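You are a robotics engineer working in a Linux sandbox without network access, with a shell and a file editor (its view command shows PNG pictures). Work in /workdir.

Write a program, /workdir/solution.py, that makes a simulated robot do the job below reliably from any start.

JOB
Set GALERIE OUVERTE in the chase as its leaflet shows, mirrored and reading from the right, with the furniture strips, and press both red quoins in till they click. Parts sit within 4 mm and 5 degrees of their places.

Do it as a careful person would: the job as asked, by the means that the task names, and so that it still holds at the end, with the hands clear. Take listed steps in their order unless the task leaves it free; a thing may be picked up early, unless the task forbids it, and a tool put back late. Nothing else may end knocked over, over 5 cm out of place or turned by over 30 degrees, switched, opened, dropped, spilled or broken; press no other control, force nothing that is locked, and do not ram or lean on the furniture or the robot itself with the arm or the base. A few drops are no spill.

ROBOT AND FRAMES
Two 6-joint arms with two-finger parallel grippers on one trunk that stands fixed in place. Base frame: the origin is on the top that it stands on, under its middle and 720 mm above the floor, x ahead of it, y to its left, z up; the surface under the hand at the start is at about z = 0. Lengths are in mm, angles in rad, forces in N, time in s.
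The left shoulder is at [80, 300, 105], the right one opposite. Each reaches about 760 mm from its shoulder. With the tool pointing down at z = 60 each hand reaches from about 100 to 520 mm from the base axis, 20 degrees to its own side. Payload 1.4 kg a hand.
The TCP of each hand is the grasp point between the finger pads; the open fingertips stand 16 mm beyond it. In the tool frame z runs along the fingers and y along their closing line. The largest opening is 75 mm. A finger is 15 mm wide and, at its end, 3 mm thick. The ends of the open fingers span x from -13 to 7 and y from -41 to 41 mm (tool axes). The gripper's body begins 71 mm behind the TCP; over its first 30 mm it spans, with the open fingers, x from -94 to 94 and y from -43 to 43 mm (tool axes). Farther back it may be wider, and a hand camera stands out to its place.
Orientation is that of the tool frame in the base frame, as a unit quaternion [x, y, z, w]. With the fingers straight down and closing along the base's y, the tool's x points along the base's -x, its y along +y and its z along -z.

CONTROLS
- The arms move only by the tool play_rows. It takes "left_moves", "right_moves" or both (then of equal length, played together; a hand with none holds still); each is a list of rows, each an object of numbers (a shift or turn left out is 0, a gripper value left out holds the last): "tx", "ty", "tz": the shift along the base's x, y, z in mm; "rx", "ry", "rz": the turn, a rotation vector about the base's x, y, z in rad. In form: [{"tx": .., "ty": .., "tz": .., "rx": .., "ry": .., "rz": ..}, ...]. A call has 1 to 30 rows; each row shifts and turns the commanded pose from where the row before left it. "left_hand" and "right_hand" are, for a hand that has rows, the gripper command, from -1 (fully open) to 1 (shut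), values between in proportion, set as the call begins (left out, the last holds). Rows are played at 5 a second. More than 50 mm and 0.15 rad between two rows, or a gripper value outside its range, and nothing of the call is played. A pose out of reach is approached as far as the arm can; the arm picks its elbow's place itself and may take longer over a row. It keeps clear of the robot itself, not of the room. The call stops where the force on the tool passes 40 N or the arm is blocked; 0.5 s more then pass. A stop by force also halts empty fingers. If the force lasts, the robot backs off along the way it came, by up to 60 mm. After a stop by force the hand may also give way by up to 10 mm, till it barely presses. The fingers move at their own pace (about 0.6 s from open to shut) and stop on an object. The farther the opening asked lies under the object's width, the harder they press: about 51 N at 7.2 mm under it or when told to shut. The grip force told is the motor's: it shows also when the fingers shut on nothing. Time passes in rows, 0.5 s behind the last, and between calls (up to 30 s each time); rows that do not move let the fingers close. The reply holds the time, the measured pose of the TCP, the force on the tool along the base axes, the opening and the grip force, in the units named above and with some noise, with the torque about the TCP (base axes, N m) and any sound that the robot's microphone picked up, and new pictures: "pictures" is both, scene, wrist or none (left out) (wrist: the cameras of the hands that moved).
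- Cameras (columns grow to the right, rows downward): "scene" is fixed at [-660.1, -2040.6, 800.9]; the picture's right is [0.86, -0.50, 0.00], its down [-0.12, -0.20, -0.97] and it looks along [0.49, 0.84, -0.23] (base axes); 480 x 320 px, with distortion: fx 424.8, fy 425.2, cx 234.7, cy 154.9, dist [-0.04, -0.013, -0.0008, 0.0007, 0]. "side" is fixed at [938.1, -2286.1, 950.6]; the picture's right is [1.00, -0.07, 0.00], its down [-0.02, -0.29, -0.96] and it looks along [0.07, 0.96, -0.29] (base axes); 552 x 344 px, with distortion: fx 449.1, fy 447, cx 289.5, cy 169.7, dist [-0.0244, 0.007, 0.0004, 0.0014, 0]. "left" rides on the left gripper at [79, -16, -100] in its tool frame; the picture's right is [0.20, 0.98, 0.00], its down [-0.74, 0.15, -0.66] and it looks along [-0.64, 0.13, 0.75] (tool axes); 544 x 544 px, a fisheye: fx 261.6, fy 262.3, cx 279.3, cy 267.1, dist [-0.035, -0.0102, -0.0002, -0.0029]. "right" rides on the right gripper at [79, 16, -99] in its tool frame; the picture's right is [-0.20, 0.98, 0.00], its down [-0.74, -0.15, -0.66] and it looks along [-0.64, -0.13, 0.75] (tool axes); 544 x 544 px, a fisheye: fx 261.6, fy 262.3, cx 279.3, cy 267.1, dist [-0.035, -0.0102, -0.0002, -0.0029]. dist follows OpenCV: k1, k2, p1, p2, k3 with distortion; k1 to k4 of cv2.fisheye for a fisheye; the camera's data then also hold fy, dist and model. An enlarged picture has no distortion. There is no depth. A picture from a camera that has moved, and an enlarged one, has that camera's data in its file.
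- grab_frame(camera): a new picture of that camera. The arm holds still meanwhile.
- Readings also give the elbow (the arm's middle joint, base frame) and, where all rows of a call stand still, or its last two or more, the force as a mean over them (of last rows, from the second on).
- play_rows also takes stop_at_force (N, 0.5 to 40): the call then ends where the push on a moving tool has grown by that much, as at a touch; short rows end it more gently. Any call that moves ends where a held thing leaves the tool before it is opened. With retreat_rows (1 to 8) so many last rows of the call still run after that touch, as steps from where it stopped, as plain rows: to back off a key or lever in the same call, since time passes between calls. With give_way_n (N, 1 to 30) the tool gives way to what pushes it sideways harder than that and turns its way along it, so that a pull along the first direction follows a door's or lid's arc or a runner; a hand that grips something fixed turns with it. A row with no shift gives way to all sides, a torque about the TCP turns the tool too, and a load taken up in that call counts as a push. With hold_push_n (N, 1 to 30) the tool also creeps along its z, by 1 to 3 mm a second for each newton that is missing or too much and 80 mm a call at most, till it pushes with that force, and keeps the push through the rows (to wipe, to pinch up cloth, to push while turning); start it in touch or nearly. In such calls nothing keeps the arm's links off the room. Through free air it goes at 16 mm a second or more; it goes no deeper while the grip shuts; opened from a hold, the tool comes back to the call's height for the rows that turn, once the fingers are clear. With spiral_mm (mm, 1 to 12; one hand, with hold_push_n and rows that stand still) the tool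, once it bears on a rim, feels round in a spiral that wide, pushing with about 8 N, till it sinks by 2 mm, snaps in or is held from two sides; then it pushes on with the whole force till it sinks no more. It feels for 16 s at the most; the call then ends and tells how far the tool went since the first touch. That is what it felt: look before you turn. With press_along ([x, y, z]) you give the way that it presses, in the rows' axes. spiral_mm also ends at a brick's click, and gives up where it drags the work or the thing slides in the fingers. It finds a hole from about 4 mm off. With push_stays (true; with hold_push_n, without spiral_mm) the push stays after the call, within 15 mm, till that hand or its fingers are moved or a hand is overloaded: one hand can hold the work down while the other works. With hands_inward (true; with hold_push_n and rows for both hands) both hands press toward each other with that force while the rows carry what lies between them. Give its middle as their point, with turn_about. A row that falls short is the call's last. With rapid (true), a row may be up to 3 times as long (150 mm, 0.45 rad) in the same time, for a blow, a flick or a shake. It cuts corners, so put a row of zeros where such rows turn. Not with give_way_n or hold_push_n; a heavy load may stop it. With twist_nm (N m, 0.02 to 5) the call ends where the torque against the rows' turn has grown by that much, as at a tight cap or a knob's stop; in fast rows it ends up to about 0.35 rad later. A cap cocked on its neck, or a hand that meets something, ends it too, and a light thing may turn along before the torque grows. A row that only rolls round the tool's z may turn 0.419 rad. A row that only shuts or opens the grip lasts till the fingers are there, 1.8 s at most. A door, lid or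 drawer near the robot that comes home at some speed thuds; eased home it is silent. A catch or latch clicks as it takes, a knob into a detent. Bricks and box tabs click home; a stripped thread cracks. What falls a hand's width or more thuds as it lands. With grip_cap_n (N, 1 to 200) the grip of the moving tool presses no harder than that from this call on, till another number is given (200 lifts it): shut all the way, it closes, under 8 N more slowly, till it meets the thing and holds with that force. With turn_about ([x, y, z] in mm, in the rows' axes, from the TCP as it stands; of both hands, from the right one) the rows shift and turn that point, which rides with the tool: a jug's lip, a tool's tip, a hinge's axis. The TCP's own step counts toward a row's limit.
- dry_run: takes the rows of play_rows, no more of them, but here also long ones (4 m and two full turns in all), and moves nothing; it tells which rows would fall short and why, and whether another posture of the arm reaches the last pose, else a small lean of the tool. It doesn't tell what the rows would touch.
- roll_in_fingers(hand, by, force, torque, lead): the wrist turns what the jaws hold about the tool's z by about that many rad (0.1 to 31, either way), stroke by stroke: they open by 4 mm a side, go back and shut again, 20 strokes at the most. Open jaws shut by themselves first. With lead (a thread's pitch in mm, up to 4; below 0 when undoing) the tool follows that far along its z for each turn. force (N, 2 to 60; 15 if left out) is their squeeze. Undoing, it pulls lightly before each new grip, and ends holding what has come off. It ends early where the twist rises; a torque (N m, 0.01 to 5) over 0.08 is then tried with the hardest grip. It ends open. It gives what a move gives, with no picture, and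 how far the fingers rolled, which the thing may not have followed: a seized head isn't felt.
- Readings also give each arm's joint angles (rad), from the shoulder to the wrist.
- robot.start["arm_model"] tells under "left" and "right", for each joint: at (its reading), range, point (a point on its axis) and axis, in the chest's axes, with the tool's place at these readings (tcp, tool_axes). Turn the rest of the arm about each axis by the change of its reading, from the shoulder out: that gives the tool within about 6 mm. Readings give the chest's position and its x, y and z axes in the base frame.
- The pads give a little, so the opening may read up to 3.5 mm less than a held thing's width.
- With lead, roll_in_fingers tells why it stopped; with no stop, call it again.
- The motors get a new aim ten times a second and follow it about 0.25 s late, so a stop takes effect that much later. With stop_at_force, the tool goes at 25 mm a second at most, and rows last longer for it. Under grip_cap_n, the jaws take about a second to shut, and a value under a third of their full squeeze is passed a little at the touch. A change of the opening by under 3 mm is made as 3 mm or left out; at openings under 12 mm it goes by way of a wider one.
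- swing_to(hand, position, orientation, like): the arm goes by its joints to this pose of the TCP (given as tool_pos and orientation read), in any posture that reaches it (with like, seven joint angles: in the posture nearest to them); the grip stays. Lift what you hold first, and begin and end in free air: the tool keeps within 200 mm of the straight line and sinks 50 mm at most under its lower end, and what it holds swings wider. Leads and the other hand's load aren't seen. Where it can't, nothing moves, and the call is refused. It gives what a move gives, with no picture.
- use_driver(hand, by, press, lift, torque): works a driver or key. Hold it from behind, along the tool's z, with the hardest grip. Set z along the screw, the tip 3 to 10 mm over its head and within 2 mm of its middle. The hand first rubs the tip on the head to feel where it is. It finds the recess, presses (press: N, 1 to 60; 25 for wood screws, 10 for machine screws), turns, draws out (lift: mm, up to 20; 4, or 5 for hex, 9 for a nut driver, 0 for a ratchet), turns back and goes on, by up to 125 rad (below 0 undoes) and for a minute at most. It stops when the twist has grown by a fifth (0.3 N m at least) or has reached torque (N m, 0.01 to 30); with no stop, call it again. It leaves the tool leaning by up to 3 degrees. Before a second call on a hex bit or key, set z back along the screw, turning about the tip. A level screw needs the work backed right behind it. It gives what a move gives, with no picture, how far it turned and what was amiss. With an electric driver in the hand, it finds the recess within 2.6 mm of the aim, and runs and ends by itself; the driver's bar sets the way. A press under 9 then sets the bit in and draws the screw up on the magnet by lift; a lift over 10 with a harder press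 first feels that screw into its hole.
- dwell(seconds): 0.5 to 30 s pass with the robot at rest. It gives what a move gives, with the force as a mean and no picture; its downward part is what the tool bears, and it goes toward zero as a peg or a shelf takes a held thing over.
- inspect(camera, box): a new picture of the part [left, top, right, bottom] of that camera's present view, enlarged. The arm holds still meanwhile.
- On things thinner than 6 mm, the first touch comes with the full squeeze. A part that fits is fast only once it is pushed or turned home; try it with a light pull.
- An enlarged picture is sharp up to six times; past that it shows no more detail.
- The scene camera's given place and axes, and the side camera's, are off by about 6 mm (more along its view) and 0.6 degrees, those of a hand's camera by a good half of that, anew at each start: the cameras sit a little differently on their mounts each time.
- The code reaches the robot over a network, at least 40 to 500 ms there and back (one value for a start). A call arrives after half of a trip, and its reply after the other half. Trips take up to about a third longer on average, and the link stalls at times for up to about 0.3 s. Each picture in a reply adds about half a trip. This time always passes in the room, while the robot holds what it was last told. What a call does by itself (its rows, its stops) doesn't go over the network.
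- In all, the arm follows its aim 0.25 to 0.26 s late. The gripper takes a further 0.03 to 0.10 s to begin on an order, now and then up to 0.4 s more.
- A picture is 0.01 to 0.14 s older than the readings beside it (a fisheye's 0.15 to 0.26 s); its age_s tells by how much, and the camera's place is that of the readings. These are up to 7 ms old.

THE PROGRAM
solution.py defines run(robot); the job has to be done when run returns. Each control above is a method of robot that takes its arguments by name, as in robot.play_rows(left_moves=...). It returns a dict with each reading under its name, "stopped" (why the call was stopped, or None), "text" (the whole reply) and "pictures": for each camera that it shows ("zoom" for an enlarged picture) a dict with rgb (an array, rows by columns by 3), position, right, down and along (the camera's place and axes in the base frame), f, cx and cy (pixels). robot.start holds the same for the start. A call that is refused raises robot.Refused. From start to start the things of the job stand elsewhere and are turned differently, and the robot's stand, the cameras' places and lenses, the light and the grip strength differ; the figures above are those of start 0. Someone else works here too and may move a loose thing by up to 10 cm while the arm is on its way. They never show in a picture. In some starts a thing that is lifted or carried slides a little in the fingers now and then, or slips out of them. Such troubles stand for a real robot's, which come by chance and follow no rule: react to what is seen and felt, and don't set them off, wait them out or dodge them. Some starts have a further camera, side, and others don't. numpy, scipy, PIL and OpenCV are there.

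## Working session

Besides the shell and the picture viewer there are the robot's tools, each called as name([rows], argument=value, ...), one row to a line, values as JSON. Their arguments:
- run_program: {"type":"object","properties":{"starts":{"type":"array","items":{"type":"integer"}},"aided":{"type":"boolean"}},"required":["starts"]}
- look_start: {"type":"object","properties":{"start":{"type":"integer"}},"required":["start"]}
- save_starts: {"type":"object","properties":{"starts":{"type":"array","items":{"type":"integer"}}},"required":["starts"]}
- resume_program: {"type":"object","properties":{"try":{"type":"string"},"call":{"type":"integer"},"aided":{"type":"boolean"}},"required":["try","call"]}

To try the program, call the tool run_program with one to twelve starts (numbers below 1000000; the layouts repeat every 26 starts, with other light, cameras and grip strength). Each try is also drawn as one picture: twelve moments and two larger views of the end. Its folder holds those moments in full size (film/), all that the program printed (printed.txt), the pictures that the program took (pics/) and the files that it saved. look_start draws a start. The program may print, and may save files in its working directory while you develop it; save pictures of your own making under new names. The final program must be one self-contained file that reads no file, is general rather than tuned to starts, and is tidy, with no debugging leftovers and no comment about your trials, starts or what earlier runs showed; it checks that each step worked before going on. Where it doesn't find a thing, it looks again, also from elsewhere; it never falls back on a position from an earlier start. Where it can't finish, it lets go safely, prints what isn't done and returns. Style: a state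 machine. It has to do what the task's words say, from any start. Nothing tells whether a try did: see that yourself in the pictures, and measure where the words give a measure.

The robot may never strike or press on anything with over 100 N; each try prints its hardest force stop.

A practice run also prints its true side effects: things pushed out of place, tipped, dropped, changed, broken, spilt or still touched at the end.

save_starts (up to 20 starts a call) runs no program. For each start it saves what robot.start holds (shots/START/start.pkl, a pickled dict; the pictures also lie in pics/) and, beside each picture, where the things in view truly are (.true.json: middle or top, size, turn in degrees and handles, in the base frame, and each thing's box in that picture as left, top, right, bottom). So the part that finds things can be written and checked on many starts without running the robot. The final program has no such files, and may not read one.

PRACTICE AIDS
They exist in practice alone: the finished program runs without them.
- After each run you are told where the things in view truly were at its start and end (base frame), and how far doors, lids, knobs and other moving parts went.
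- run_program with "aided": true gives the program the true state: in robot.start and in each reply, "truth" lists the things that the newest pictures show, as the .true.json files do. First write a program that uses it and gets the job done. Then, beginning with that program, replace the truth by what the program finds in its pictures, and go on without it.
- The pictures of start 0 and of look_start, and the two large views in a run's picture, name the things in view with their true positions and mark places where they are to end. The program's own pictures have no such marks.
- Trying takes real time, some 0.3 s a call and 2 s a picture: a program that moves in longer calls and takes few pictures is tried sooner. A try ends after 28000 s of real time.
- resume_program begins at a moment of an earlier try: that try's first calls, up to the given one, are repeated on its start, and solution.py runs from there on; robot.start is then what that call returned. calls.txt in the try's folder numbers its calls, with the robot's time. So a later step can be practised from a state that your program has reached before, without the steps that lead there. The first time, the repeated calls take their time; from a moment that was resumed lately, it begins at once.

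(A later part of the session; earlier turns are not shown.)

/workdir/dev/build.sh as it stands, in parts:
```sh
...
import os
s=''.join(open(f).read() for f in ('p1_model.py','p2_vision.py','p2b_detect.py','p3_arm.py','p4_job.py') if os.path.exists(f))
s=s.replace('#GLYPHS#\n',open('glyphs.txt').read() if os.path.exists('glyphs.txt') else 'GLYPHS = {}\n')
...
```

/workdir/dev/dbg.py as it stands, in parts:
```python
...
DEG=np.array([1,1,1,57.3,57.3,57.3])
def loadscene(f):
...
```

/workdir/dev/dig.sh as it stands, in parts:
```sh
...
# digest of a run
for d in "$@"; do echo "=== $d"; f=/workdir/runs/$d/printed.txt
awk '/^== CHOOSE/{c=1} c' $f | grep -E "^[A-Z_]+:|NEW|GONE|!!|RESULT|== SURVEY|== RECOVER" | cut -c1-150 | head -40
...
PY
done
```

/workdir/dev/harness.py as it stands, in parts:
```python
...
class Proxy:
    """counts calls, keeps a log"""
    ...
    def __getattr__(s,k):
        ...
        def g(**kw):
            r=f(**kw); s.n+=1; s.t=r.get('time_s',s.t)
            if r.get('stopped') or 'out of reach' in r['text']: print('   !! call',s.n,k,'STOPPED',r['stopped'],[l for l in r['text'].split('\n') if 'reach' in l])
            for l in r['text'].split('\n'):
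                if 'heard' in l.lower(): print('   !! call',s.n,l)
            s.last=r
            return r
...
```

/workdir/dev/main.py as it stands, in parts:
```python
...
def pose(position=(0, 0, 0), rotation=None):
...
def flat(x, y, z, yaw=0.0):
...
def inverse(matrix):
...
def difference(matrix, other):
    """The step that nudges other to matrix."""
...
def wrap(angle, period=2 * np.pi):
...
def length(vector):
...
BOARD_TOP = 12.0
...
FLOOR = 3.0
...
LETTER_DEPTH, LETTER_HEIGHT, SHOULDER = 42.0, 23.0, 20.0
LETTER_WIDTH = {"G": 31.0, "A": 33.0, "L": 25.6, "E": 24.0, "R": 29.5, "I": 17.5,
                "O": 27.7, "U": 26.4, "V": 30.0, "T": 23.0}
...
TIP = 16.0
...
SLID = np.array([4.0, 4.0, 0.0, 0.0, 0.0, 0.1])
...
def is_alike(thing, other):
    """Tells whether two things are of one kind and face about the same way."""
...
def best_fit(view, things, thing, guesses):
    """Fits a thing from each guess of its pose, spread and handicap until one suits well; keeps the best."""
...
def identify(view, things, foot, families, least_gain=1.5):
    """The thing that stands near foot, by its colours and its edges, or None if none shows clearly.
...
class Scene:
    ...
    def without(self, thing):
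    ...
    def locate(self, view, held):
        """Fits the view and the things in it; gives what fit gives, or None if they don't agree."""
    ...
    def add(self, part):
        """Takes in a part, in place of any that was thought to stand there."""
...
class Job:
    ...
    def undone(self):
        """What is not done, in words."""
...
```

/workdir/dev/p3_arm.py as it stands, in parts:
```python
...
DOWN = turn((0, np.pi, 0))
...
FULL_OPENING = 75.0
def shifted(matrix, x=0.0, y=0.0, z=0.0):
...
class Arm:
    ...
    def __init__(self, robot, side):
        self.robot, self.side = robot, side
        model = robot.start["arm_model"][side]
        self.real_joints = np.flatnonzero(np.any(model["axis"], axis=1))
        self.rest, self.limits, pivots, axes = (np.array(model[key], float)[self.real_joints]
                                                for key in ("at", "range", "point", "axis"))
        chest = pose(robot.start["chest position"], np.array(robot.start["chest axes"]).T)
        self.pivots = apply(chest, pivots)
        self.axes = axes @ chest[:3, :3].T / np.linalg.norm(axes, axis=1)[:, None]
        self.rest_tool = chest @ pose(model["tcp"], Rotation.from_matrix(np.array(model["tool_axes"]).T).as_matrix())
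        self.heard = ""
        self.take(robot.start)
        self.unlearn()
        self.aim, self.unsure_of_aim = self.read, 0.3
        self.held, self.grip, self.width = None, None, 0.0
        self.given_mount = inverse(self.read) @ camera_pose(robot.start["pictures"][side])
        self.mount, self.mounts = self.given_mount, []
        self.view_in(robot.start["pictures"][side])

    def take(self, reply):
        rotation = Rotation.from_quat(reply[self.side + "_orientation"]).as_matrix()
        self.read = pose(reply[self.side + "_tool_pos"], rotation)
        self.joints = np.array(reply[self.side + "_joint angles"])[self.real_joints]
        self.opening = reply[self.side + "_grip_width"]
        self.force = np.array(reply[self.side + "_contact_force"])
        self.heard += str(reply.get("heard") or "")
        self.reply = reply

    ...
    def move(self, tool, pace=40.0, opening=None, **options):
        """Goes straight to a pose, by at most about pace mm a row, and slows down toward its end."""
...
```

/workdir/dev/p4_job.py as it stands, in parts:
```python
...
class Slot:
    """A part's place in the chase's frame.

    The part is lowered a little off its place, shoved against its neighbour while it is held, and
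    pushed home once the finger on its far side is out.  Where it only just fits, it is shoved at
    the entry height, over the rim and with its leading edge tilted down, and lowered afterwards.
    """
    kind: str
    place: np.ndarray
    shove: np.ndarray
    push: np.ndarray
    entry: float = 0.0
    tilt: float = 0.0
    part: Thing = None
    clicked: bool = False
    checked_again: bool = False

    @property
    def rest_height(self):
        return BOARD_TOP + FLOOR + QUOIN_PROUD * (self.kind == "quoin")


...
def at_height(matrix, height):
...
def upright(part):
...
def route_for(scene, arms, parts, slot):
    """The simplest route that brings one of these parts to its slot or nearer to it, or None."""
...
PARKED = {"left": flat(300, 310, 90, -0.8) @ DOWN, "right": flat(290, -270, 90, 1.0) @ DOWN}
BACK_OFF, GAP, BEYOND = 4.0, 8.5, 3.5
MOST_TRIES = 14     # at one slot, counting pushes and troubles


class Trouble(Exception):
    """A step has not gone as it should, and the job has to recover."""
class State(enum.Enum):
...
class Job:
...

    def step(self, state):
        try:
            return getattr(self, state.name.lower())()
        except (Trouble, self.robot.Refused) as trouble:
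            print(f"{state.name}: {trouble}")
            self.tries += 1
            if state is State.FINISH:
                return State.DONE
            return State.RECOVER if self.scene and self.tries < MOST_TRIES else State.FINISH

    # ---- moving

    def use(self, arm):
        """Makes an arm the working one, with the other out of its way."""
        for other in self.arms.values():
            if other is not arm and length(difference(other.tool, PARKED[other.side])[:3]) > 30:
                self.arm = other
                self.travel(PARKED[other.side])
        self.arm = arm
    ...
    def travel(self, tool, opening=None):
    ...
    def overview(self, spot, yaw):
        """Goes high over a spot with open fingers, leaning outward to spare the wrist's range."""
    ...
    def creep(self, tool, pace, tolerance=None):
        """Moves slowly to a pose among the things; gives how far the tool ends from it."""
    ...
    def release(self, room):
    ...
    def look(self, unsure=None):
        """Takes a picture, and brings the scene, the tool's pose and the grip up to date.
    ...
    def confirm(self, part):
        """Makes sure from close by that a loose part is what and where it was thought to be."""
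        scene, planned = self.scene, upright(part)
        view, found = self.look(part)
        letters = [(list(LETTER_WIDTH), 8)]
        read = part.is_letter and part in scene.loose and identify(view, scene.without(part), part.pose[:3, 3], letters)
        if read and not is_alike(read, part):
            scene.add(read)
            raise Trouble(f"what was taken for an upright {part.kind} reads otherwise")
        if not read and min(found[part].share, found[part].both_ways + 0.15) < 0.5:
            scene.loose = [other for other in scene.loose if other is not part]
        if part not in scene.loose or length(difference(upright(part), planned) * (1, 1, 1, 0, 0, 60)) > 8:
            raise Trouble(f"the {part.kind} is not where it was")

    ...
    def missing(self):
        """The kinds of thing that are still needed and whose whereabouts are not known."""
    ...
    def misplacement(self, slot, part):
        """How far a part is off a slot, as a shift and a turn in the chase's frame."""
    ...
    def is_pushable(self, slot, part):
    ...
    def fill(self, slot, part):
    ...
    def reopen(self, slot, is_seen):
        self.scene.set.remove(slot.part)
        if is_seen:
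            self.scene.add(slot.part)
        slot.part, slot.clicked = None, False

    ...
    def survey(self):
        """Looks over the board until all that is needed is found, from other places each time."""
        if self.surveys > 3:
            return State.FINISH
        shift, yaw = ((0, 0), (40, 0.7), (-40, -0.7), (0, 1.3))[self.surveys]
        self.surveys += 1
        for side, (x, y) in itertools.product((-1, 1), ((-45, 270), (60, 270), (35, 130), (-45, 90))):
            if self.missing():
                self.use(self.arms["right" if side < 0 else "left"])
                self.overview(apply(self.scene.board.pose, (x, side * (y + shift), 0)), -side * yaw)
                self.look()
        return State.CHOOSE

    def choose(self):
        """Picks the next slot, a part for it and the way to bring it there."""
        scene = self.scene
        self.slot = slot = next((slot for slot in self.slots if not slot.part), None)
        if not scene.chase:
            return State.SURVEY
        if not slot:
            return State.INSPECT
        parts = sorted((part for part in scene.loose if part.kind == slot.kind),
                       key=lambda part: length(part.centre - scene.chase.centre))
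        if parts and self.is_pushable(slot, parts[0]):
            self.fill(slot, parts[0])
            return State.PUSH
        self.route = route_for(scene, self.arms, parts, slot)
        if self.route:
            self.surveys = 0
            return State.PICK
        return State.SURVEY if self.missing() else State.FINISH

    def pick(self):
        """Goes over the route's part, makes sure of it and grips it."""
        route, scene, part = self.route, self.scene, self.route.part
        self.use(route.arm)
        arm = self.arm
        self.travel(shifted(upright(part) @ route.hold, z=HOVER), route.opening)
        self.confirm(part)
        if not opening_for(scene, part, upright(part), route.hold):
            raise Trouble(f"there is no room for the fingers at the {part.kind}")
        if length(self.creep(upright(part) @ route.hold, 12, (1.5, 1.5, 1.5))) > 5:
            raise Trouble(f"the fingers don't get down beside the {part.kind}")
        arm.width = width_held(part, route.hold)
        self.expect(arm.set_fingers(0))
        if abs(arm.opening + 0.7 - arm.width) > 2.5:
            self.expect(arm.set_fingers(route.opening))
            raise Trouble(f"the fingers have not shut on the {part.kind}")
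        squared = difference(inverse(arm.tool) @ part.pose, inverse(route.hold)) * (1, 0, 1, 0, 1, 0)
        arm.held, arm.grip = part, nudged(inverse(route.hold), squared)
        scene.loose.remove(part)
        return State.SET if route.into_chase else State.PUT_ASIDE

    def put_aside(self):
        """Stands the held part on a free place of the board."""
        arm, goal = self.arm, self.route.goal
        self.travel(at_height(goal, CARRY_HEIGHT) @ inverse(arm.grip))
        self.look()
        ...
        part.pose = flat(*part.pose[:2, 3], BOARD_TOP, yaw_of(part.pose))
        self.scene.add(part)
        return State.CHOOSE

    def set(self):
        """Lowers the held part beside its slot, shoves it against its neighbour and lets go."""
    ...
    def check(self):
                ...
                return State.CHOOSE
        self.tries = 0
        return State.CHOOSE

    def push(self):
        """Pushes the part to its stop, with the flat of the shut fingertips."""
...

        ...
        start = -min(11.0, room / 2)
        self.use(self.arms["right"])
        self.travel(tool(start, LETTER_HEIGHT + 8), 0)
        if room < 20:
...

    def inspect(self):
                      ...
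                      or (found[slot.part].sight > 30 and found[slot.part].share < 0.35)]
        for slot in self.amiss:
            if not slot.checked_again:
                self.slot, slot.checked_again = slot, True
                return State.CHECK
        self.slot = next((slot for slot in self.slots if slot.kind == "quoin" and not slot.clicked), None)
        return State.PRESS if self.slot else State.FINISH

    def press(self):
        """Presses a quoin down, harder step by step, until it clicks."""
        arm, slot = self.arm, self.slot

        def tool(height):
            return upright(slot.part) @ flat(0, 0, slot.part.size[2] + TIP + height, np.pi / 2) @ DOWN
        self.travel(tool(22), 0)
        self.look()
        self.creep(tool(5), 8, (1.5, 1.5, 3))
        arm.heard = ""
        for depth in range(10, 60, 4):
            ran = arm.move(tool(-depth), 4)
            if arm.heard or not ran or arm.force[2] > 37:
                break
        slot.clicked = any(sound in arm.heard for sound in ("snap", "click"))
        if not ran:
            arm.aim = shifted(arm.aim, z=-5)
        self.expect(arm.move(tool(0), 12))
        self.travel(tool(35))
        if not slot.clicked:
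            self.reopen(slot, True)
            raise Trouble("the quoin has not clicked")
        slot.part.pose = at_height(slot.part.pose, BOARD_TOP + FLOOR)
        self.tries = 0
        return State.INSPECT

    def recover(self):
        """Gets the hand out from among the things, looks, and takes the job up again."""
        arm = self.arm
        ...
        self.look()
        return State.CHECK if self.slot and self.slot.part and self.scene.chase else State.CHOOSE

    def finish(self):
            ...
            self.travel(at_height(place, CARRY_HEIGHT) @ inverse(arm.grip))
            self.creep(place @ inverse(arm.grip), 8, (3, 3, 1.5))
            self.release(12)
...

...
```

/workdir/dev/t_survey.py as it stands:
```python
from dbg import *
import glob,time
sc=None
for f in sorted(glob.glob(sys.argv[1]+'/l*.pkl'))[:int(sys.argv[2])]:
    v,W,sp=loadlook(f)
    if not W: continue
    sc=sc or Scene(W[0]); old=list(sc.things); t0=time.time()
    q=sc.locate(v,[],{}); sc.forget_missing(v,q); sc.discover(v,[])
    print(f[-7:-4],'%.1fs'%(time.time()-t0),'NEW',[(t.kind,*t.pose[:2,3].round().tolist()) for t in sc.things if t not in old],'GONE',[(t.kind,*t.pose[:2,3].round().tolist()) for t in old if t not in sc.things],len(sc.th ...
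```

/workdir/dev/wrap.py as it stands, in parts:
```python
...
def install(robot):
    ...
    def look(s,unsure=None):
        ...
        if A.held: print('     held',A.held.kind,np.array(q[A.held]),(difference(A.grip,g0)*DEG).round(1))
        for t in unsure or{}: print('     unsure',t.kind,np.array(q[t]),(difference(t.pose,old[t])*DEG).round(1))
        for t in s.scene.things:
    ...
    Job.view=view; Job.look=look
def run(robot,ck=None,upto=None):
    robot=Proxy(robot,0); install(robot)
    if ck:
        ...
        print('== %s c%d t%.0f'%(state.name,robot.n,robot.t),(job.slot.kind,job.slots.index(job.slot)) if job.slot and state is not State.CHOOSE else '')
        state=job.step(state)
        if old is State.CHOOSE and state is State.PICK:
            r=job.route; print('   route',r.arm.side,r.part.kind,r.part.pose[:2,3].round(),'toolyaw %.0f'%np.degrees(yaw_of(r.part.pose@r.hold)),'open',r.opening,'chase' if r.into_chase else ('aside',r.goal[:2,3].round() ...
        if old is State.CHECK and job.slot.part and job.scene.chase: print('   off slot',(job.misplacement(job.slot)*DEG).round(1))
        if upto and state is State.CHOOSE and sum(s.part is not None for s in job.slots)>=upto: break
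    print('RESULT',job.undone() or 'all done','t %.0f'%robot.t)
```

```bash
cd /workdir/dev; python3 - <<'E'
s=open('p4_job.py').read()
def sub(a,b,new):
    global s
    i=s.index(a); j=s.index(b,i); s=s[:i]+new+s[j:]
def rep(a,b):
    global s
    assert s.count(a)==1,a
    s=s.replace(a,b)
rep('''    clicked: bool = False
    checked_again: bool = False
''','''    checked: bool = False
    checked_again: bool = False
    presses: int = 0
    clicked: bool = False
''')
rep('''MOST_TRIES = 14     # at one slot, counting pushes and troubles
''','''MOST_TRIES = 16     # at one slot, counting pushes, detours and troubles
MOST_PRESSES = 4
SURVEYS = ((0, 0.0), (40, 0.7), (-40, -0.7), (0, 1.3))      # shift outward and yaw of each round's views
''')
sub("    def step(self, state)","    # ---- moving",'''    def step(self, state):
        if self.tries >= MOST_TRIES:
            state = State.FINISH
        try:
            return getattr(self, state.name.lower())()
        except (Trouble, self.robot.Refused) as trouble:
            print(f"{state.name}: {trouble}")
            self.tries += 1
            if state is State.FINISH:
                return State.FINISH if self.tries < MOST_TRIES + 3 else State.DONE
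            return State.RECOVER if self.scene else State.FINISH

''')
rep("slot.part, slot.clicked = None, False","slot.part, slot.checked, slot.clicked = None, False, False")
rep('''        if self.surveys > 3:
            return State.FINISH
        shift, yaw = ((0, 0), (40, 0.7), (-40, -0.7), (0, 1.3))[self.surveys]
''','''        shift, yaw = SURVEYS[self.surveys]
''')
sub("    def choose(self)","    def pick(self)",'''    def choose(self):
        """Picks the next slot, a part for it and the way to bring it there."""
        scene = self.scene
        self.slot = slot = next((slot for slot in self.slots if not slot.checked), None)
        may_survey = self.surveys < len(SURVEYS)
        if not scene.chase:
            return State.SURVEY if may_survey else State.FINISH
        if not slot or slot.part:
            return State.CHECK if slot else State.INSPECT
        if slot.kind in self.missing() and may_survey:
            return State.SURVEY
        parts = sorted((part for part in scene.loose if part.kind == slot.kind),
                       key=lambda part: length(part.centre - scene.chase.centre))
        if parts and self.is_pushable(slot, parts[0]):
            self.fill(slot, parts[0])
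            return State.CHECK
        self.route = route_for(scene, self.arms, parts, slot)
        if self.route:
            self.surveys = 0
            return State.PICK
        scene.loose = [part for part in scene.loose if part not in parts]
        return State.SURVEY if may_survey else State.FINISH

''')
rep('''        self.scene.add(part)
        return State.CHOOSE
''','''        self.scene.add(part)
        self.tries += 1
        return State.CHOOSE
''')
rep('''        view, found = self.look(part)
        if not scene.chase:
''','''        if self.arm.side == "left" or length((part.centre - self.arm.tool[:3, 3])[:2]) > 60:
            self.use(self.arms["right"])
            self.overview(part.centre, 0.8)
        view, found = self.look(part)
        if not scene.chase:
''')
rep('''        self.tries = 0
        return State.CHOOSE

    def push''','''        slot.checked, self.tries = True, 0
        return State.CHOOSE

    def push''')
rep('''        self.use(self.arms["right"])
        self.travel(tool(start, LETTER_HEIGHT + 8), 0)''','''        self.travel(tool(start, LETTER_HEIGHT + 8), 0)''')
sub("        for slot in self.amiss:","    def recover",'''        for slot in self.amiss:
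            if not slot.checked_again:
                slot.checked, slot.checked_again = False, True
                return State.CHOOSE
        self.slot = next((slot for slot in self.slots
                          if slot.kind == "quoin" and not slot.clicked and slot.presses < MOST_PRESSES), None)
        return State.PRESS if self.slot else State.FINISH

    def press(self):
        """Presses a quoin down, harder step by step, until it clicks."""
        arm, slot = self.arm, self.slot

        def tool(height):
            return upright(slot.part) @ flat(0, 0, slot.part.size[2] + TIP + height, np.pi / 2) @ DOWN
        self.travel(tool(22), 0)
        self.look()
        self.creep(tool(5), 8, (1.5, 1.5, 3))
        arm.has_clicked, slot.presses = False, slot.presses + 1
        for depth in range(10, 60, 4):
            if not arm.move(tool(-depth), 4):
                arm.aim = shifted(arm.aim, z=-5)
                break
            if arm.has_clicked or arm.force[2] > 37:
                break
        arm.move(tool(0), 12)
        slot.clicked = arm.has_clicked
        self.travel(tool(35))
        if slot.clicked:
            slot.part.pose = at_height(slot.part.pose, BOARD_TOP + FLOOR)
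            return State.INSPECT
        if slot.presses < MOST_PRESSES and route_for(self.scene, self.arms, [slot.part], slot):
            self.reopen(slot, True)
        raise Trouble("the quoin has not clicked")

''')
rep("        return State.CHECK if self.slot and self.slot.part and self.scene.chase else State.CHOOSE\n","        return State.CHOOSE\n")
sub("            self.creep(place @ inverse(arm.grip), 8","        return State.DONE",'''            arm.move(place @ inverse(arm.grip), 8)
            self.release(12)
        arm.held = None
        for arm in self.arms.values():
            self.arm = arm
            self.travel(shifted(PARKED[arm.side], z=30), FULL_OPENING)
''')
open('p4_job.py','w').write(s)
s=open('p3_arm.py').read()
rep('        self.heard = ""\n','        self.has_clicked = False\n')
rep('''        self.heard += str(reply.get("heard") or "")
''','''        self.has_clicked |= any(sound in str(reply.get("heard")) for sound in ("snap", "click"))
''')
open('p3_arm.py','w').write(s)

s=open('wrap.py').read()
rep("        for t in unsure or{}: print(","        for t in [unsure] if unsure else []: print(")
rep("job.misplacement(job.slot)*DEG","job.misplacement(job.slot,job.slot.part)*DEG")
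rep("        if upto and","""        if old is State.INSPECT and job.scene.chase and all(s.part for s in job.slots): print('   INSPECT',[s.kind for s in job.amiss],'worst',np.abs([job.misplacement(s,s.part)*DEG for s in job.slots]).max(0).round(1))
        if upto and""")
rep("def run(robot,ck=None,upto=None):\n    robot=Proxy(robot,0); install(robot)","def run(robot,ck=None,upto=None,hook=None):\n    robot=Proxy(robot,0); install(robot)")
rep("        state=job.step(state)\n","        if hook: state=hook(job,state,robot) or state\n        state=job.step(state)\n")
open('wrap.py','w').write(s)
s=open('harness.py').read()
rep("print('   !! call',s.n,l)","print('   !! call',s.n,l,r.get('right_contact_force'))")
open('harness.py','w').write(s)
s=open('dig.sh').read()
rep("RESULT|","RESULT|  INSPECT|")
open('dig.sh','w').write(s)
E
./build.sh; sed -i 's/q=sc.locate(v,\[\],{}); sc.forget_missing(v,q)/q=sc.locate(v,[]); sc.forget_missing(v,[],q)/' t_survey.py
for r in 018_start5 018_start21 017_start1; do python3 t_survey.py ../runs/$r 10; done
cat > t_id2.py <<'E'
from dbg import *
import glob,re,time
from multiprocessing import Pool
cv2.setNumThreads(1)
def one(a):
    run,c,kind,xy=a
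    v,sc,held=loadscene('../runs/%s/l%03d.pkl'%(run,c))
    part=min(sc.loose,key=lambda t:length(t.pose[:2,3]-xy)); q=sc.locate(v,[])
    f=best_fit(v,sc.without(part),part,[(part.pose,SLID,0)]); t0=time.time()
    r=identify(v,sc.without(part),part.pose[:3,3],[(list(LETTER_WIDTH),8)])
    return run[-2:],c,kind,f,r and r.kind,r and is_alike(r,part),r and (difference(r.pose,part.pose)*DEG).round(1),time.time()-t0
jobs=[]
for run in('016_start0','018_start21','018_start4','018_start5','017_start1','017_start2'):
    T=open('../runs/%s/printed.txt'%run).read()
    for m in re.finditer(r'route \w+ ([A-Z]) \[\s*(\S+)\s+(\S+?)\s*\].*?look c(\d+)',T,re.S): jobs.append((run,int(m[4]),m[1],np.array([float(m[2]),float(m[3])])))
R=Pool(2).map(one,jobs); print(len(R),np.mean([r[-1] for r in R]))
for r in R:
    if not r[5] or r[3].share<.65 or abs(r[6][2])>1: print(r[:3],np.array(r[3]),r[4:7])
E
python3 t_id2.py
```

```text
009 15.6s NEW [('long strip', 416.0, -124.0), ('quoin', 471.0, -362.0), ('E', 322.0, -403.0), ('E', 398.0, -337.0), ('O', 313.0, -282.0), ('I', 242.0, -409.0), ('G', 237.0, -348.0), ('L', 317.0, -343.0), ('T', 233.0, -288.0), ('chase', 280.0, -114.0)] GONE [] 11
011 2.6s NEW [('quoin', 463.0, -271.0), ('R', 392.0, -277.0)] GONE [] 13
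013 1.5s NEW [] GONE [] 13
015 1.6s NEW [('long strip', 399.0, 106.0)] GONE [] 14
018 7.9s NEW [('E', 267.0, 315.0), ('A', 272.0, 250.0), ('V', 187.0, 309.0), ('U', 352.0, 257.0), ('R', 192.0, 245.0)] GONE [] 19
020 2.8s NEW [('short strip', 439.0, 228.0), ('E', 347.0, 321.0)] GONE [] 21
022 0.3s NEW [] GONE [] 21
009 16.3s NEW [('E', 288.0, -445.0), ('O', 291.0, -323.0), ('I', 208.0, -443.0), ('quoin', 439.0, -417.0), ('E', 370.0, -385.0), ('G', 209.0, -382.0), ('L', 290.0, -384.0), ('T', 210.0, -321.0), ('chase', 273.0, -152.0)] GONE [] 10
011 3.9s NEW [] GONE [] 10
013 5.4s NEW [('long strip', 407.0, -175.0), ('R', 370.0, -325.0)] GONE [] 12
015 1.6s NEW [('long strip', 410.0, 55.0)] GONE [] 13
018 7.5s NEW [('E', 299.0, 275.0), ('V', 220.0, 277.0), ('A', 298.0, 210.0), ('R', 218.0, 212.0)] GONE [] 17
020 3.6s NEW [('E', 379.0, 274.0), ('U', 378.0, 209.0)] GONE [] 19
022 1.3s NEW [] GONE [] 19
009 15.1s NEW [('E', 321.0, -446.0), ('quoin', 472.0, -412.0), ('I', 241.0, -449.0), ('O', 318.0, -325.0), ('E', 400.0, -383.0), ('G', 239.0, -388.0), ('L', 320.0, -386.0), ('T', 238.0, -327.0), ('chase', 293.0, -156.0)] GONE [] 10
011 3.9s NEW [] GONE [] 10
013 5.3s NEW [('long strip', 428.0, -172.0), ('R', 398.0, -323.0)] GONE [] 12
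015 1.5s NEW [('long strip', 421.0, 58.0)] GONE [] 13
018 7.3s NEW [('E', 299.0, 273.0), ('V', 219.0, 271.0), ('A', 301.0, 208.0), ('R', 221.0, 206.0), ('short strip', 467.0, 178.0)] GONE [] 18
020 2.6s NEW [('E', 379.0, 275.0), ('U', 381.0, 210.0)] GONE [] 20
022 0.2s NEW [] GONE [] 20
100 0.8286331081390381
('t4', 401, 'R') [89.77  0.64  0.59] ('R', np.True_, array([-0.,  0., -0., -0.,  0.,  0.]))
('t5', 401, 'R') [90.27  0.55  0.48] ('R', np.True_, array([ 0.3, -0.7, -0. , -1.7, -1.3, -0. ]))
```

```bash
cd /workdir/dev; python3 - <<'E'
s=open('wrap.py').read()
s=s.replace("def run(robot,ck=None,upto=None,hook=None):\n","""def run(robot,**k):
    out=sys.stdout; sys.stdout=open('log.txt','w',buffering=1)
    try: r=run1(robot,**k)
    except Exception: r=traceback.format_exc(); print(r)
    sys.stdout.close(); sys.stdout=out; print(r)
def run1(robot,ck=None,upto=None,hook=None):
""")
s=s.rstrip()+"\n    return '%s t %.0f'%(job.undone()[:3] or 'all done',robot.t)\n"
open('wrap.py','w').write(s)
E
sed -i 's#f=/workdir/runs/$d/printed.txt#f=/workdir/runs/$d/log.txt#' dig.sh
cat > ../solution.py <<'E'
import sys; sys.path.insert(0,'/workdir/dev')
import wrap
def run(robot): wrap.run(robot)
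E
```

```text
(no output)
```

run_program(starts=[3,4,6,7,8,9])

```text
start 3: the program ran to its end; ended at 1071 s after 641 calls; force stops 0; side effects: none; picture: runs/022_start3/film.png
truly, at the start (base frame, mm): iron chase middle [278.0, -143.0, 20.0], turned -90.0 degrees; letter g block middle [219.0, -373.0, 24.0], turned -93.0 degrees; letter a block middle [296.0, 222.0, 24.0], turned -90.0 degrees; letter l block middle [299.0, -373.0, 24.0], turned -87.0 degrees; letter e block middle [379.0, -372.0, 24.0], turned -91.0 degrees; letter r block middle [216.0, 222.0, 24.0], turned -88.0 degrees; letter i block middle [219.0, -433.0, 24.0], turned -92.0 degrees; letter e block middle [376.0, 288.0, 24.0], turned -89.0 degrees; long furniture strip middle [412.0, 68.0, 20.0], turned -90.0 degrees; letter o block middle [299.0, -313.0, 24.0], turned -92.0 degrees; letter u block middle [376.0, 223.0, 24.0], turned -89.0 degrees; letter v block middle [216.0, 287.0, 24.0], turned -93.0 degrees; letter e block middle [296.0, 287.0, 24.0], turned -90.0 degrees; letter r block middle [379.0, -312.0, 24.0], turned -87.0 degrees; letter t block middle [219.0, -313.0, 24.0], turned -91.0 degrees; letter e block middle [299.0, -433.0, 24.0], turned -88.0 degrees
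truly, at the end (base frame, mm): iron chase middle [281.0, -144.0, 20.0], turned -91.0 degrees; letter g block middle [328.0, -214.0, 27.0], turned -91.0 degrees; letter a block middle [329.0, -182.0, 27.0], turned -91.0 degrees; letter l block middle [329.0, -153.0, 27.0], turned -91.0 degrees; letter e block middle [329.0, -128.0, 27.0], turned -91.0 degrees; letter r block middle [270.0, -106.0, 27.0], turned -91.0 degrees; letter i block middle [330.0, -78.0, 27.0], turned -91.0 degrees; letter e block middle [271.0, -56.0, 27.0], turned -91.0 degrees; long furniture strip middle [240.0, -134.0, 23.0], turned -91.0 degrees; letter o block middle [269.0, -215.0, 27.0], turned -91.0 degrees; letter u block middle [269.0, -188.0, 27.0], turned -91.0 degrees; letter v block middle [270.0, -160.0, 27.0], turned -91.0 degrees; letter e block middle [270.0, -133.0, 27.0], turned -91.0 degrees; letter r block middle [330.0, -101.0, 27.0], turned -91.0 degrees; letter t block middle [271.0, -79.0, 27.0], turned -91.0 degrees; letter e block middle [330.0, -57.0, 27.0], turned -91.0 degrees
all done t 1070

start 4: the program ran to its end; ended at 913 s after 633 calls; force stops 0; side effects: none; picture: runs/022_start4/film.png
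truly, at the start (base frame, mm): iron chase middle [281.0, -136.0, 20.0], turned -90.0 degrees; letter g block middle [220.0, -365.0, 24.0], turned -93.0 degrees; letter a block middle [303.0, 229.0, 24.0], turned -90.0 degrees; letter l block middle [300.0, -366.0, 24.0], turned -87.0 degrees; letter e block middle [380.0, -366.0, 24.0], turned -91.0 degrees; letter r block middle [223.0, 230.0, 24.0], turned -88.0 degrees; letter i block middle [220.0, -425.0, 24.0], turned -92.0 degrees; letter e block middle [383.0, 294.0, 24.0], turned -89.0 degrees; long furniture strip middle [417.0, 74.0, 20.0], turned -90.0 degrees; letter o block middle [300.0, -306.0, 24.0], turned -92.0 degrees; letter u block middle [383.0, 229.0, 24.0], turned -89.0 degrees; letter v block middle [223.0, 295.0, 24.0], turned -93.0 degrees; letter e block middle [303.0, 294.0, 24.0], turned -90.0 degrees; letter r block middle [380.0, -306.0, 24.0], turned -87.0 degrees; letter t block middle [220.0, -305.0, 24.0], turned -91.0 degrees; letter e block middle [300.0, -426.0, 24.0], turned -88.0 degrees
truly, at the end (base frame, mm): iron chase middle [282.0, -136.0, 20.0], turned -90.0 degrees; letter g block middle [329.0, -206.0, 27.0], turned -90.0 degrees; letter a block middle [329.0, -174.0, 27.0], turned -90.0 degrees; letter l block middle [330.0, -145.0, 27.0], turned -90.0 degrees; letter e block middle [330.0, -120.0, 27.0], turned -90.0 degrees; letter r block middle [271.0, -98.0, 27.0], turned -90.0 degrees; letter i block middle [330.0, -69.0, 27.0], turned -90.0 degrees; letter e block middle [271.0, -48.0, 27.0], turned -90.0 degrees; long furniture strip middle [241.0, -128.0, 23.0], turned -90.0 degrees; letter o block middle [270.0, -207.0, 27.0], turned -90.0 degrees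; letter u block middle [270.0, -180.0, 27.0], turned -90.0 degrees; letter v block middle [270.0, -152.0, 27.0], turned -90.0 degrees; letter e block middle [270.0, -125.0, 27.0], turned -90.0 degrees; letter r block middle [330.0, -93.0, 27.0], turned -90.0 degrees; letter t block middle [271.0, -72.0, 27.0], turned -90.0 degrees; letter e block middle [330.0, -48.0, 27.0], turned -90.0 degrees
all done t 913

start 6: the program ran to its end; ended at 1032 s after 629 calls; force stops 0; side effects: none; picture: runs/022_start6/film.png
truly, at the start (base frame, mm): iron chase middle [292.0, -149.0, 20.0], turned -89.0 degrees; letter g block middle [237.0, -381.0, 24.0], turned -92.0 degrees; letter a block middle [305.0, 216.0, 24.0], turned -89.0 degrees; letter l block middle [317.0, -379.0, 24.0], turned -86.0 degrees; letter e block middle [397.0, -377.0, 24.0], turned -90.0 degrees; letter r block middle [225.0, 214.0, 24.0], turned -87.0 degrees; letter i block middle [238.0, -441.0, 24.0], turned -91.0 degrees; letter e block middle [383.0, 283.0, 24.0], turned -88.0 degrees; long furniture strip middle [423.0, 63.0, 20.0], turned -89.0 degrees; letter o block middle [316.0, -319.0, 24.0], turned -91.0 degrees; letter u block middle [385.0, 218.0, 24.0], turned -88.0 degrees; letter v block middle [223.0, 279.0, 24.0], turned -92.0 degrees; letter e block middle [303.0, 281.0, 24.0], turned -89.0 degrees; letter r block middle [396.0, -317.0, 24.0], turned -86.0 degrees; letter t block middle [236.0, -321.0, 24.0], turned -90.0 degrees; letter e block middle [318.0, -439.0, 24.0], turned -87.0 degrees
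truly, at the end (base frame, mm): iron chase middle [293.0, -150.0, 20.0], turned -89.0 degrees; letter g block middle [342.0, -218.0, 27.0], turned -89.0 degrees; letter a block middle [342.0, -186.0, 27.0], turned -89.0 degrees; letter l block middle [341.0, -157.0, 27.0], turned -89.0 degrees; letter e block middle [341.0, -132.0, 27.0], turned -89.0 degrees; letter r block middle [281.0, -112.0, 27.0], turned -89.0 degrees; letter i block middle [339.0, -82.0, 27.0], turned -89.0 degrees; letter e block middle [280.0, -62.0, 27.0], turned -89.0 degrees; long furniture strip middle [252.0, -142.0, 23.0], turned -89.0 degrees; letter o block middle [283.0, -221.0, 27.0], turned -89.0 degrees; letter u block middle [283.0, -194.0, 27.0], turned -89.0 degrees; letter v block middle [282.0, -166.0, 27.0], turned -89.0 degrees; letter e block middle [281.0, -139.0, 27.0], turned -89.0 degrees; letter r block middle [340.0, -105.0, 27.0], turned -89.0 degrees; letter t block middle [280.0, -86.0, 27.0], turned -89.0 degrees; letter e block middle [339.0, -61.0, 27.0], turned -89.0 degrees
all done t 1032

start 7: the program ran to its end; ended at 1009 s after 627 calls; force stops 0; side effects: none; picture: runs/022_start7/film.png
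truly, at the start (base frame, mm): iron chase middle [273.0, -148.0, 20.0], turned -92.0 degrees; letter g block middle [204.0, -375.0, 24.0], turned -95.0 degrees; letter a block middle [308.0, 216.0, 24.0], turned -92.0 degrees; letter l block middle [284.0, -379.0, 24.0], turned -89.0 degrees; letter e block middle [364.0, -382.0, 24.0], turned -93.0 degrees; letter r block middle [228.0, 219.0, 24.0], turned -90.0 degrees; letter i block middle [202.0, -435.0, 24.0], turned -94.0 degrees; letter e block middle [390.0, 278.0, 24.0], turned -91.0 degrees; long furniture strip middle [417.0, 56.0, 20.0], turned -92.0 degrees; letter o block middle [287.0, -319.0, 24.0], turned -94.0 degrees; letter u block middle [388.0, 213.0, 24.0], turned -91.0 degrees; letter v block middle [231.0, 284.0, 24.0], turned -95.0 degrees; letter e block middle [311.0, 281.0, 24.0], turned -92.0 degrees; letter r block middle [366.0, -322.0, 24.0], turned -89.0 degrees; letter t block middle [207.0, -316.0, 24.0], turned -93.0 degrees; letter e block middle [282.0, -439.0, 24.0], turned -90.0 degrees
truly, at the end (base frame, mm): iron chase middle [274.0, -148.0, 20.0], turned -92.0 degrees; letter g block middle [319.0, -220.0, 27.0], turned -92.0 degrees; letter a block middle [320.0, -188.0, 27.0], turned -92.0 degrees; letter l block middle [321.0, -159.0, 27.0], turned -92.0 degrees; letter e block middle [322.0, -134.0, 27.0], turned -92.0 degrees; letter r block middle [264.0, -110.0, 27.0], turned -92.0 degrees; letter i block middle [324.0, -84.0, 27.0], turned -92.0 degrees; letter e block middle [266.0, -60.0, 27.0], turned -92.0 degrees; long furniture strip middle [233.0, -139.0, 23.0], turned -92.0 degrees; letter o block middle [260.0, -219.0, 27.0], turned -92.0 degrees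; letter u block middle [261.0, -192.0, 27.0], turned -92.0 degrees; letter v block middle [262.0, -164.0, 27.0], turned -92.0 degrees; letter e block middle [263.0, -137.0, 27.0], turned -92.0 degrees; letter r block middle [323.0, -107.0, 27.0], turned -92.0 degrees; letter t block middle [265.0, -84.0, 27.0], turned -92.0 degrees; letter e block middle [325.0, -63.0, 27.0], turned -92.0 degrees
all done t 1009

start 8: the program ran to its end; ended at 1128 s after 677 calls; force stops 0; side effects: none; picture: runs/022_start8/film.png
truly, at the start (base frame, mm): iron chase middle [297.0, -139.0, 20.0], turned -88.0 degrees; letter g block middle [243.0, -371.0, 24.0], turned -91.0 degrees; letter a block middle [306.0, 227.0, 24.0], turned -88.0 degrees; letter l block middle [323.0, -368.0, 24.0], turned -85.0 degrees; letter e block middle [403.0, -366.0, 24.0], turned -89.0 degrees; letter r block middle [226.0, 224.0, 24.0], turned -86.0 degrees; letter i block middle [245.0, -430.0, 24.0], turned -90.0 degrees; letter e block middle [384.0, 294.0, 24.0], turned -87.0 degrees; long furniture strip middle [425.0, 75.0, 20.0], turned -88.0 degrees; letter o block middle [322.0, -308.0, 24.0], turned -90.0 degrees; letter u block middle [386.0, 229.0, 24.0], turned -87.0 degrees; letter v block middle [224.0, 289.0, 24.0], turned -91.0 degrees; letter e block middle [304.0, 292.0, 24.0], turned -88.0 degrees; letter r block middle [402.0, -306.0, 24.0], turned -85.0 degrees; letter t block middle [242.0, -311.0, 24.0], turned -89.0 degrees; letter e block middle [325.0, -428.0, 24.0], turned -86.0 degrees
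truly, at the end (base frame, mm): iron chase middle [297.0, -139.0, 20.0], turned -88.0 degrees; letter g block middle [347.0, -207.0, 27.0], turned -88.0 degrees; letter a block middle [346.0, -175.0, 27.0], turned -88.0 degrees; letter l block middle [345.0, -146.0, 27.0], turned -88.0 degrees; letter e block middle [345.0, -121.0, 27.0], turned -88.0 degrees; letter r block middle [285.0, -102.0, 27.0], turned -88.0 degrees; letter i block middle [343.0, -71.0, 27.0], turned -88.0 degrees; letter e block middle [283.0, -51.0, 27.0], turned -88.0 degrees; long furniture strip middle [256.0, -132.0, 23.0], turned -88.0 degrees; letter o block middle [288.0, -211.0, 27.0], turned -88.0 degrees; letter u block middle [287.0, -184.0, 27.0], turned -88.0 degrees; letter v block middle [286.0, -156.0, 27.0], turned -88.0 degrees; letter e block middle [285.0, -128.0, 27.0], turned -88.0 degrees; letter r block middle [344.0, -94.0, 27.0], turned -88.0 degrees; letter t block middle [284.0, -75.0, 27.0], turned -88.0 degrees; letter e block middle [342.0, -49.0, 27.0], turned -88.0 degrees
all done t 1128

start 9: the program ran to its end; ended at 1049 s after 647 calls; force stops 0; side effects: none; picture: runs/022_start9/film.png
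truly, at the start (base frame, mm): iron chase middle [302.0, -130.0, 20.0], turned -90.0 degrees; letter g block middle [242.0, -360.0, 24.0], turned -93.0 degrees; letter a block middle [321.0, 235.0, 24.0], turned -90.0 degrees; letter l block middle [322.0, -360.0, 24.0], turned -87.0 degrees; letter e block middle [402.0, -360.0, 24.0], turned -91.0 degrees; letter r block middle [241.0, 235.0, 24.0], turned -88.0 degrees; letter i block middle [242.0, -420.0, 24.0], turned -92.0 degrees; letter e block middle [401.0, 300.0, 24.0], turned -89.0 degrees; long furniture strip middle [436.0, 80.0, 20.0], turned -90.0 degrees; letter o block middle [322.0, -300.0, 24.0], turned -92.0 degrees; letter u block middle [401.0, 235.0, 24.0], turned -89.0 degrees; letter v block middle [241.0, 300.0, 24.0], turned -93.0 degrees; letter e block middle [321.0, 300.0, 24.0], turned -90.0 degrees; letter r block middle [402.0, -300.0, 24.0], turned -87.0 degrees; letter t block middle [242.0, -300.0, 24.0], turned -91.0 degrees; letter e block middle [322.0, -420.0, 24.0], turned -88.0 degrees
truly, at the end (base frame, mm): iron chase middle [302.0, -130.0, 20.0], turned -90.0 degrees; letter g block middle [350.0, -200.0, 27.0], turned -90.0 degrees; letter a block middle [350.0, -168.0, 27.0], turned -90.0 degrees; letter l block middle [350.0, -139.0, 27.0], turned -90.0 degrees; letter e block middle [350.0, -114.0, 27.0], turned -90.0 degrees; letter r block middle [291.0, -93.0, 27.0], turned -90.0 degrees; letter i block middle [350.0, -63.0, 27.0], turned -90.0 degrees; letter e block middle [291.0, -43.0, 27.0], turned -90.0 degrees; long furniture strip middle [261.0, -122.0, 23.0], turned -90.0 degrees; letter o block middle [291.0, -202.0, 27.0], turned -90.0 degrees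; letter u block middle [291.0, -175.0, 27.0], turned -90.0 degrees; letter v block middle [291.0, -146.0, 27.0], turned -90.0 degrees; letter e block middle [291.0, -119.0, 27.0], turned -90.0 degrees; letter r block middle [350.0, -87.0, 27.0], turned -90.0 degrees; letter t block middle [291.0, -66.0, 27.0], turned -90.0 degrees; letter e block middle [350.0, -42.0, 27.0], turned -90.0 degrees
all done t 1049
```

```bash
cd /workdir/dev; ./dig.sh 022_start{3,4,6,7,8,9} | cut -c1-420; cp main.py main_v3.py
```

```text
=== 022_start3
== SURVEY c22 t73 ('short strip', 0)
     NEW quoin [ 456. -309.   12.] 1
     NEW short strip [463. 191.  12.] 1
   INSPECT [] worst [1.6 0.9 2.2 0.  0.  0.7]
   !! call 620 heard: snap [-0.2, 1.3, 21.3]
   INSPECT [] worst [1.4 0.9 2.2 0.  0.  0.8]
   !! call 634 heard: snap [1.7, 4.1, 16.9]
   INSPECT [] worst [1.2 0.8 0.  0.  0.  0.9]
RESULT all done t 1070
short(0.2,0.3,0) G(0.1,0.0,-0) A(0.2,0.8,0) L(0.2,0.6,0) E(0.1,0.9,1) R(0.2,1.0,-0) I(0.2,1.1,0) E(0.1,0.5,0) long (-0.2,-0.5,0) O(0.2,0.5,0) U(0.2,1.2,0) V(0.1,2.1,0) E(0.1,0.8,0) R(0.1,0.5,0) T(0.1,2.1,0) E(0.0,0.5,0) long (0.0,0.9,0) quoin(-2.1,0.2,-0) quoin(-2.1,-0.2,-0)
big grip changes: ['held short strip [95.76  0.99  0.94] [-1.7 -0.9  3.5 -0.8  0.8  0.3]', 'held long strip [148.65   0.92   0.91] [-0.8 -0.7  3.4 -0.8 -0.3 -0.1]']
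=== 022_start4
== SURVEY c22 t66 ('short strip', 0)
     NEW quoin [ 451. -312.   12.] -1
     NEW short strip [470. 187.  12.] -1
   INSPECT [] worst [1.6 1.7 2.2 0.  0.  0.7]
   !! call 614 heard: snap [-0.9, 2.1, 20.4]
   INSPECT [] worst [1.4 1.3 2.2 0.  0.  0.9]
   !! call 626 heard: snap [0.6, 1.8, 13.2]
   INSPECT [] worst [1.4 0.9 0.  0.  0.  0.8]
RESULT all done t 913
short(-2.0,0.3,0) G(0.4,0.0,-0) A(0.3,1.0,0) L(0.3,0.6,0) E(0.3,0.5,1) R(0.5,0.5,0) I(0.3,1.6,1) E(0.3,1.3,0) long (0.0,0.8,0) O(0.3,0.2,-0) U(0.3,1.2,-0) V(0.3,1.0,-0) E(0.2,1.5,0) R(0.3,0.5,0) T(0.2,1.5,0) E(0.2,0.9,0) long (0.1,1.0,0) quoin(-2.2,0.2,-0) quoin(-1.7,0.5,-0)
big grip changes: ['held short strip [60.48  0.91  0.87] [-3.3  0.4  2.3 -0.1  0.8 -0.1]', 'held E [74.02  0.51  0.46] [ 1.7 -0.3 -3.2 -0.1 -1.3 -0.3]']
=== 022_start6
== SURVEY c22 t71 ('short strip', 0)
     NEW quoin [ 469. -313.   12.] 1
     NEW short strip [473. 186.  12.] 1
   INSPECT [] worst [1.  0.6 2.2 0.  0.  0.7]
   !! call 610 heard: snap [1.1, 1.9, 15.0]
   INSPECT [] worst [1.  0.6 2.2 0.  0.  0.8]
   !! call 622 heard: snap [1.8, 2.9, 12.4]
   INSPECT [] worst [1.1 0.6 0.  0.  0.  0.6]
RESULT all done t 1032
short(0.0,0.3,-0) G(0.1,0.3,-0) A(0.1,0.9,0) L(0.1,0.5,0) E(0.0,0.9,1) R(0.0,0.5,0) I(0.2,0.6,0) E(0.1,0.3,0) long (0.3,0.9,-0) O(0.2,0.0,0) U(0.2,0.1,0) V(0.2,1.1,-0) E(0.1,0.8,0) R(0.3,0.5,0) T(0.0,0.7,-0) E(0.1,0.4,-0) long (-0.1,1.0,0) quoin(-1.9,0.0,0) quoin(-1.9,-0.4,0)
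big grip changes: ['held long strip [126.97   0.97   0.97] [ 0.3  0.4  3.1  0.6 -0.3  0.3]']
=== 022_start7
== SURVEY c22 t72 ('short strip', 0)
     NEW quoin [ 435. -328.   12.] -3
     NEW short strip [473. 170.  12.] -3
CHECK: the long strip doesn't show clearly
== RECOVER c285 t471 ('long strip', 8)
   INSPECT [] worst [1.4 0.9 2.2 0.  0.  0.7]
   !! call 607 heard: snap [-0.5, 1.2, 13.0]
   INSPECT [] worst [1.2 1.  2.2 0.  0.  0.6]
   !! call 620 heard: snap [1.0, 2.3, 16.0]
   INSPECT [] worst [1.6 0.9 0.  0.  0.  1. ]
RESULT all done t 1009
short(-0.0,0.3,0) G(0.7,0.0,-0) A(0.3,1.3,1) L(0.3,1.2,0) E(0.3,0.6,1) R(0.4,1.1,-0) I(0.2,0.7,0) E(0.3,0.3,0) long (0.6,1.1,-0) long (0.7,0.9,-0) O(0.5,0.4,-0) U(0.6,0.9,-0) V(0.6,1.7,-0) E(0.4,2.4,0) R(0.5,1.3,-0) T(0.3,1.6,0) E(0.2,0.9,0) long (0.3,1.1,-0) quoin(-1.8,-0.3,0) quoin(-1.4,-0.3,0)
big grip changes: []
=== 022_start8
     NEW quoin [ 473. -304.   12.] 1
   INSPECT [] worst [1.3 1.4 2.2 0.  0.  0.9]
   !! call 656 heard: snap [0.2, 1.1, 12.5]
   INSPECT [] worst [1.3 1.3 2.2 0.  0.  0.9]
   !! call 670 heard: snap [-0.9, 1.1, 18.1]
   INSPECT [] worst [1.3 1.4 0.  0.  0.  0.7]
RESULT all done t 1128
short(-0.7,0.3,0) G(0.1,0.2,0) A(0.1,2.1,0) L(0.2,0.6,0) E(-0.0,1.1,1) R(0.1,0.7,-0) I(0.1,1.3,0) E(0.0,2.0,0) long (0.3,0.6,0) O(0.2,0.2,-0) U(0.1,0.2,0) V(0.3,1.5,0) E(0.2,1.2,0) R(0.2,0.5,-0) T(0.1,1.5,0) E(0.1,1.3,0) long (0.1,3.9,0)x12 quoin(-1.9,-0.1,-0) quoin(-1.7,-0.1,-0)
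big grip changes: []
=== 022_start9
== SURVEY c22 t72 ('short strip', 0)
     NEW quoin [ 477. -301.   12.] -0
     NEW short strip [489. 198.  12.] 0
   INSPECT [] worst [1.5 0.7 2.2 0.  0.  0.6]
   !! call 628 heard: snap [-0.7, 1.7, 11.3]
   INSPECT [] worst [1.2 0.6 2.2 0.  0.  0.5]
   !! call 640 heard: snap [1.1, 2.0, 14.7]
   INSPECT [] worst [1.2 0.5 0.  0.  0.  0.7]
RESULT all done t 1049
short(-0.9,1.5,-0)x3 G(0.3,0.1,-0) A(0.3,1.1,0) L(0.3,0.6,0) E(0.2,0.7,0) R(0.3,0.5,0) I(0.3,1.1,0) E(0.2,0.2,0) long (0.4,0.7,-0) O(0.2,0.1,-0) U(0.0,0.5,-0) V(0.1,1.2,-0) E(-0.1,0.5,0) R(0.1,0.1,0) T(0.2,0.4,0) E(0.0,0.3,-0) long (0.0,1.0,0) quoin(-2.1,-0.2,-0) quoin(-1.7,0.1,-0)
big grip changes: []
```

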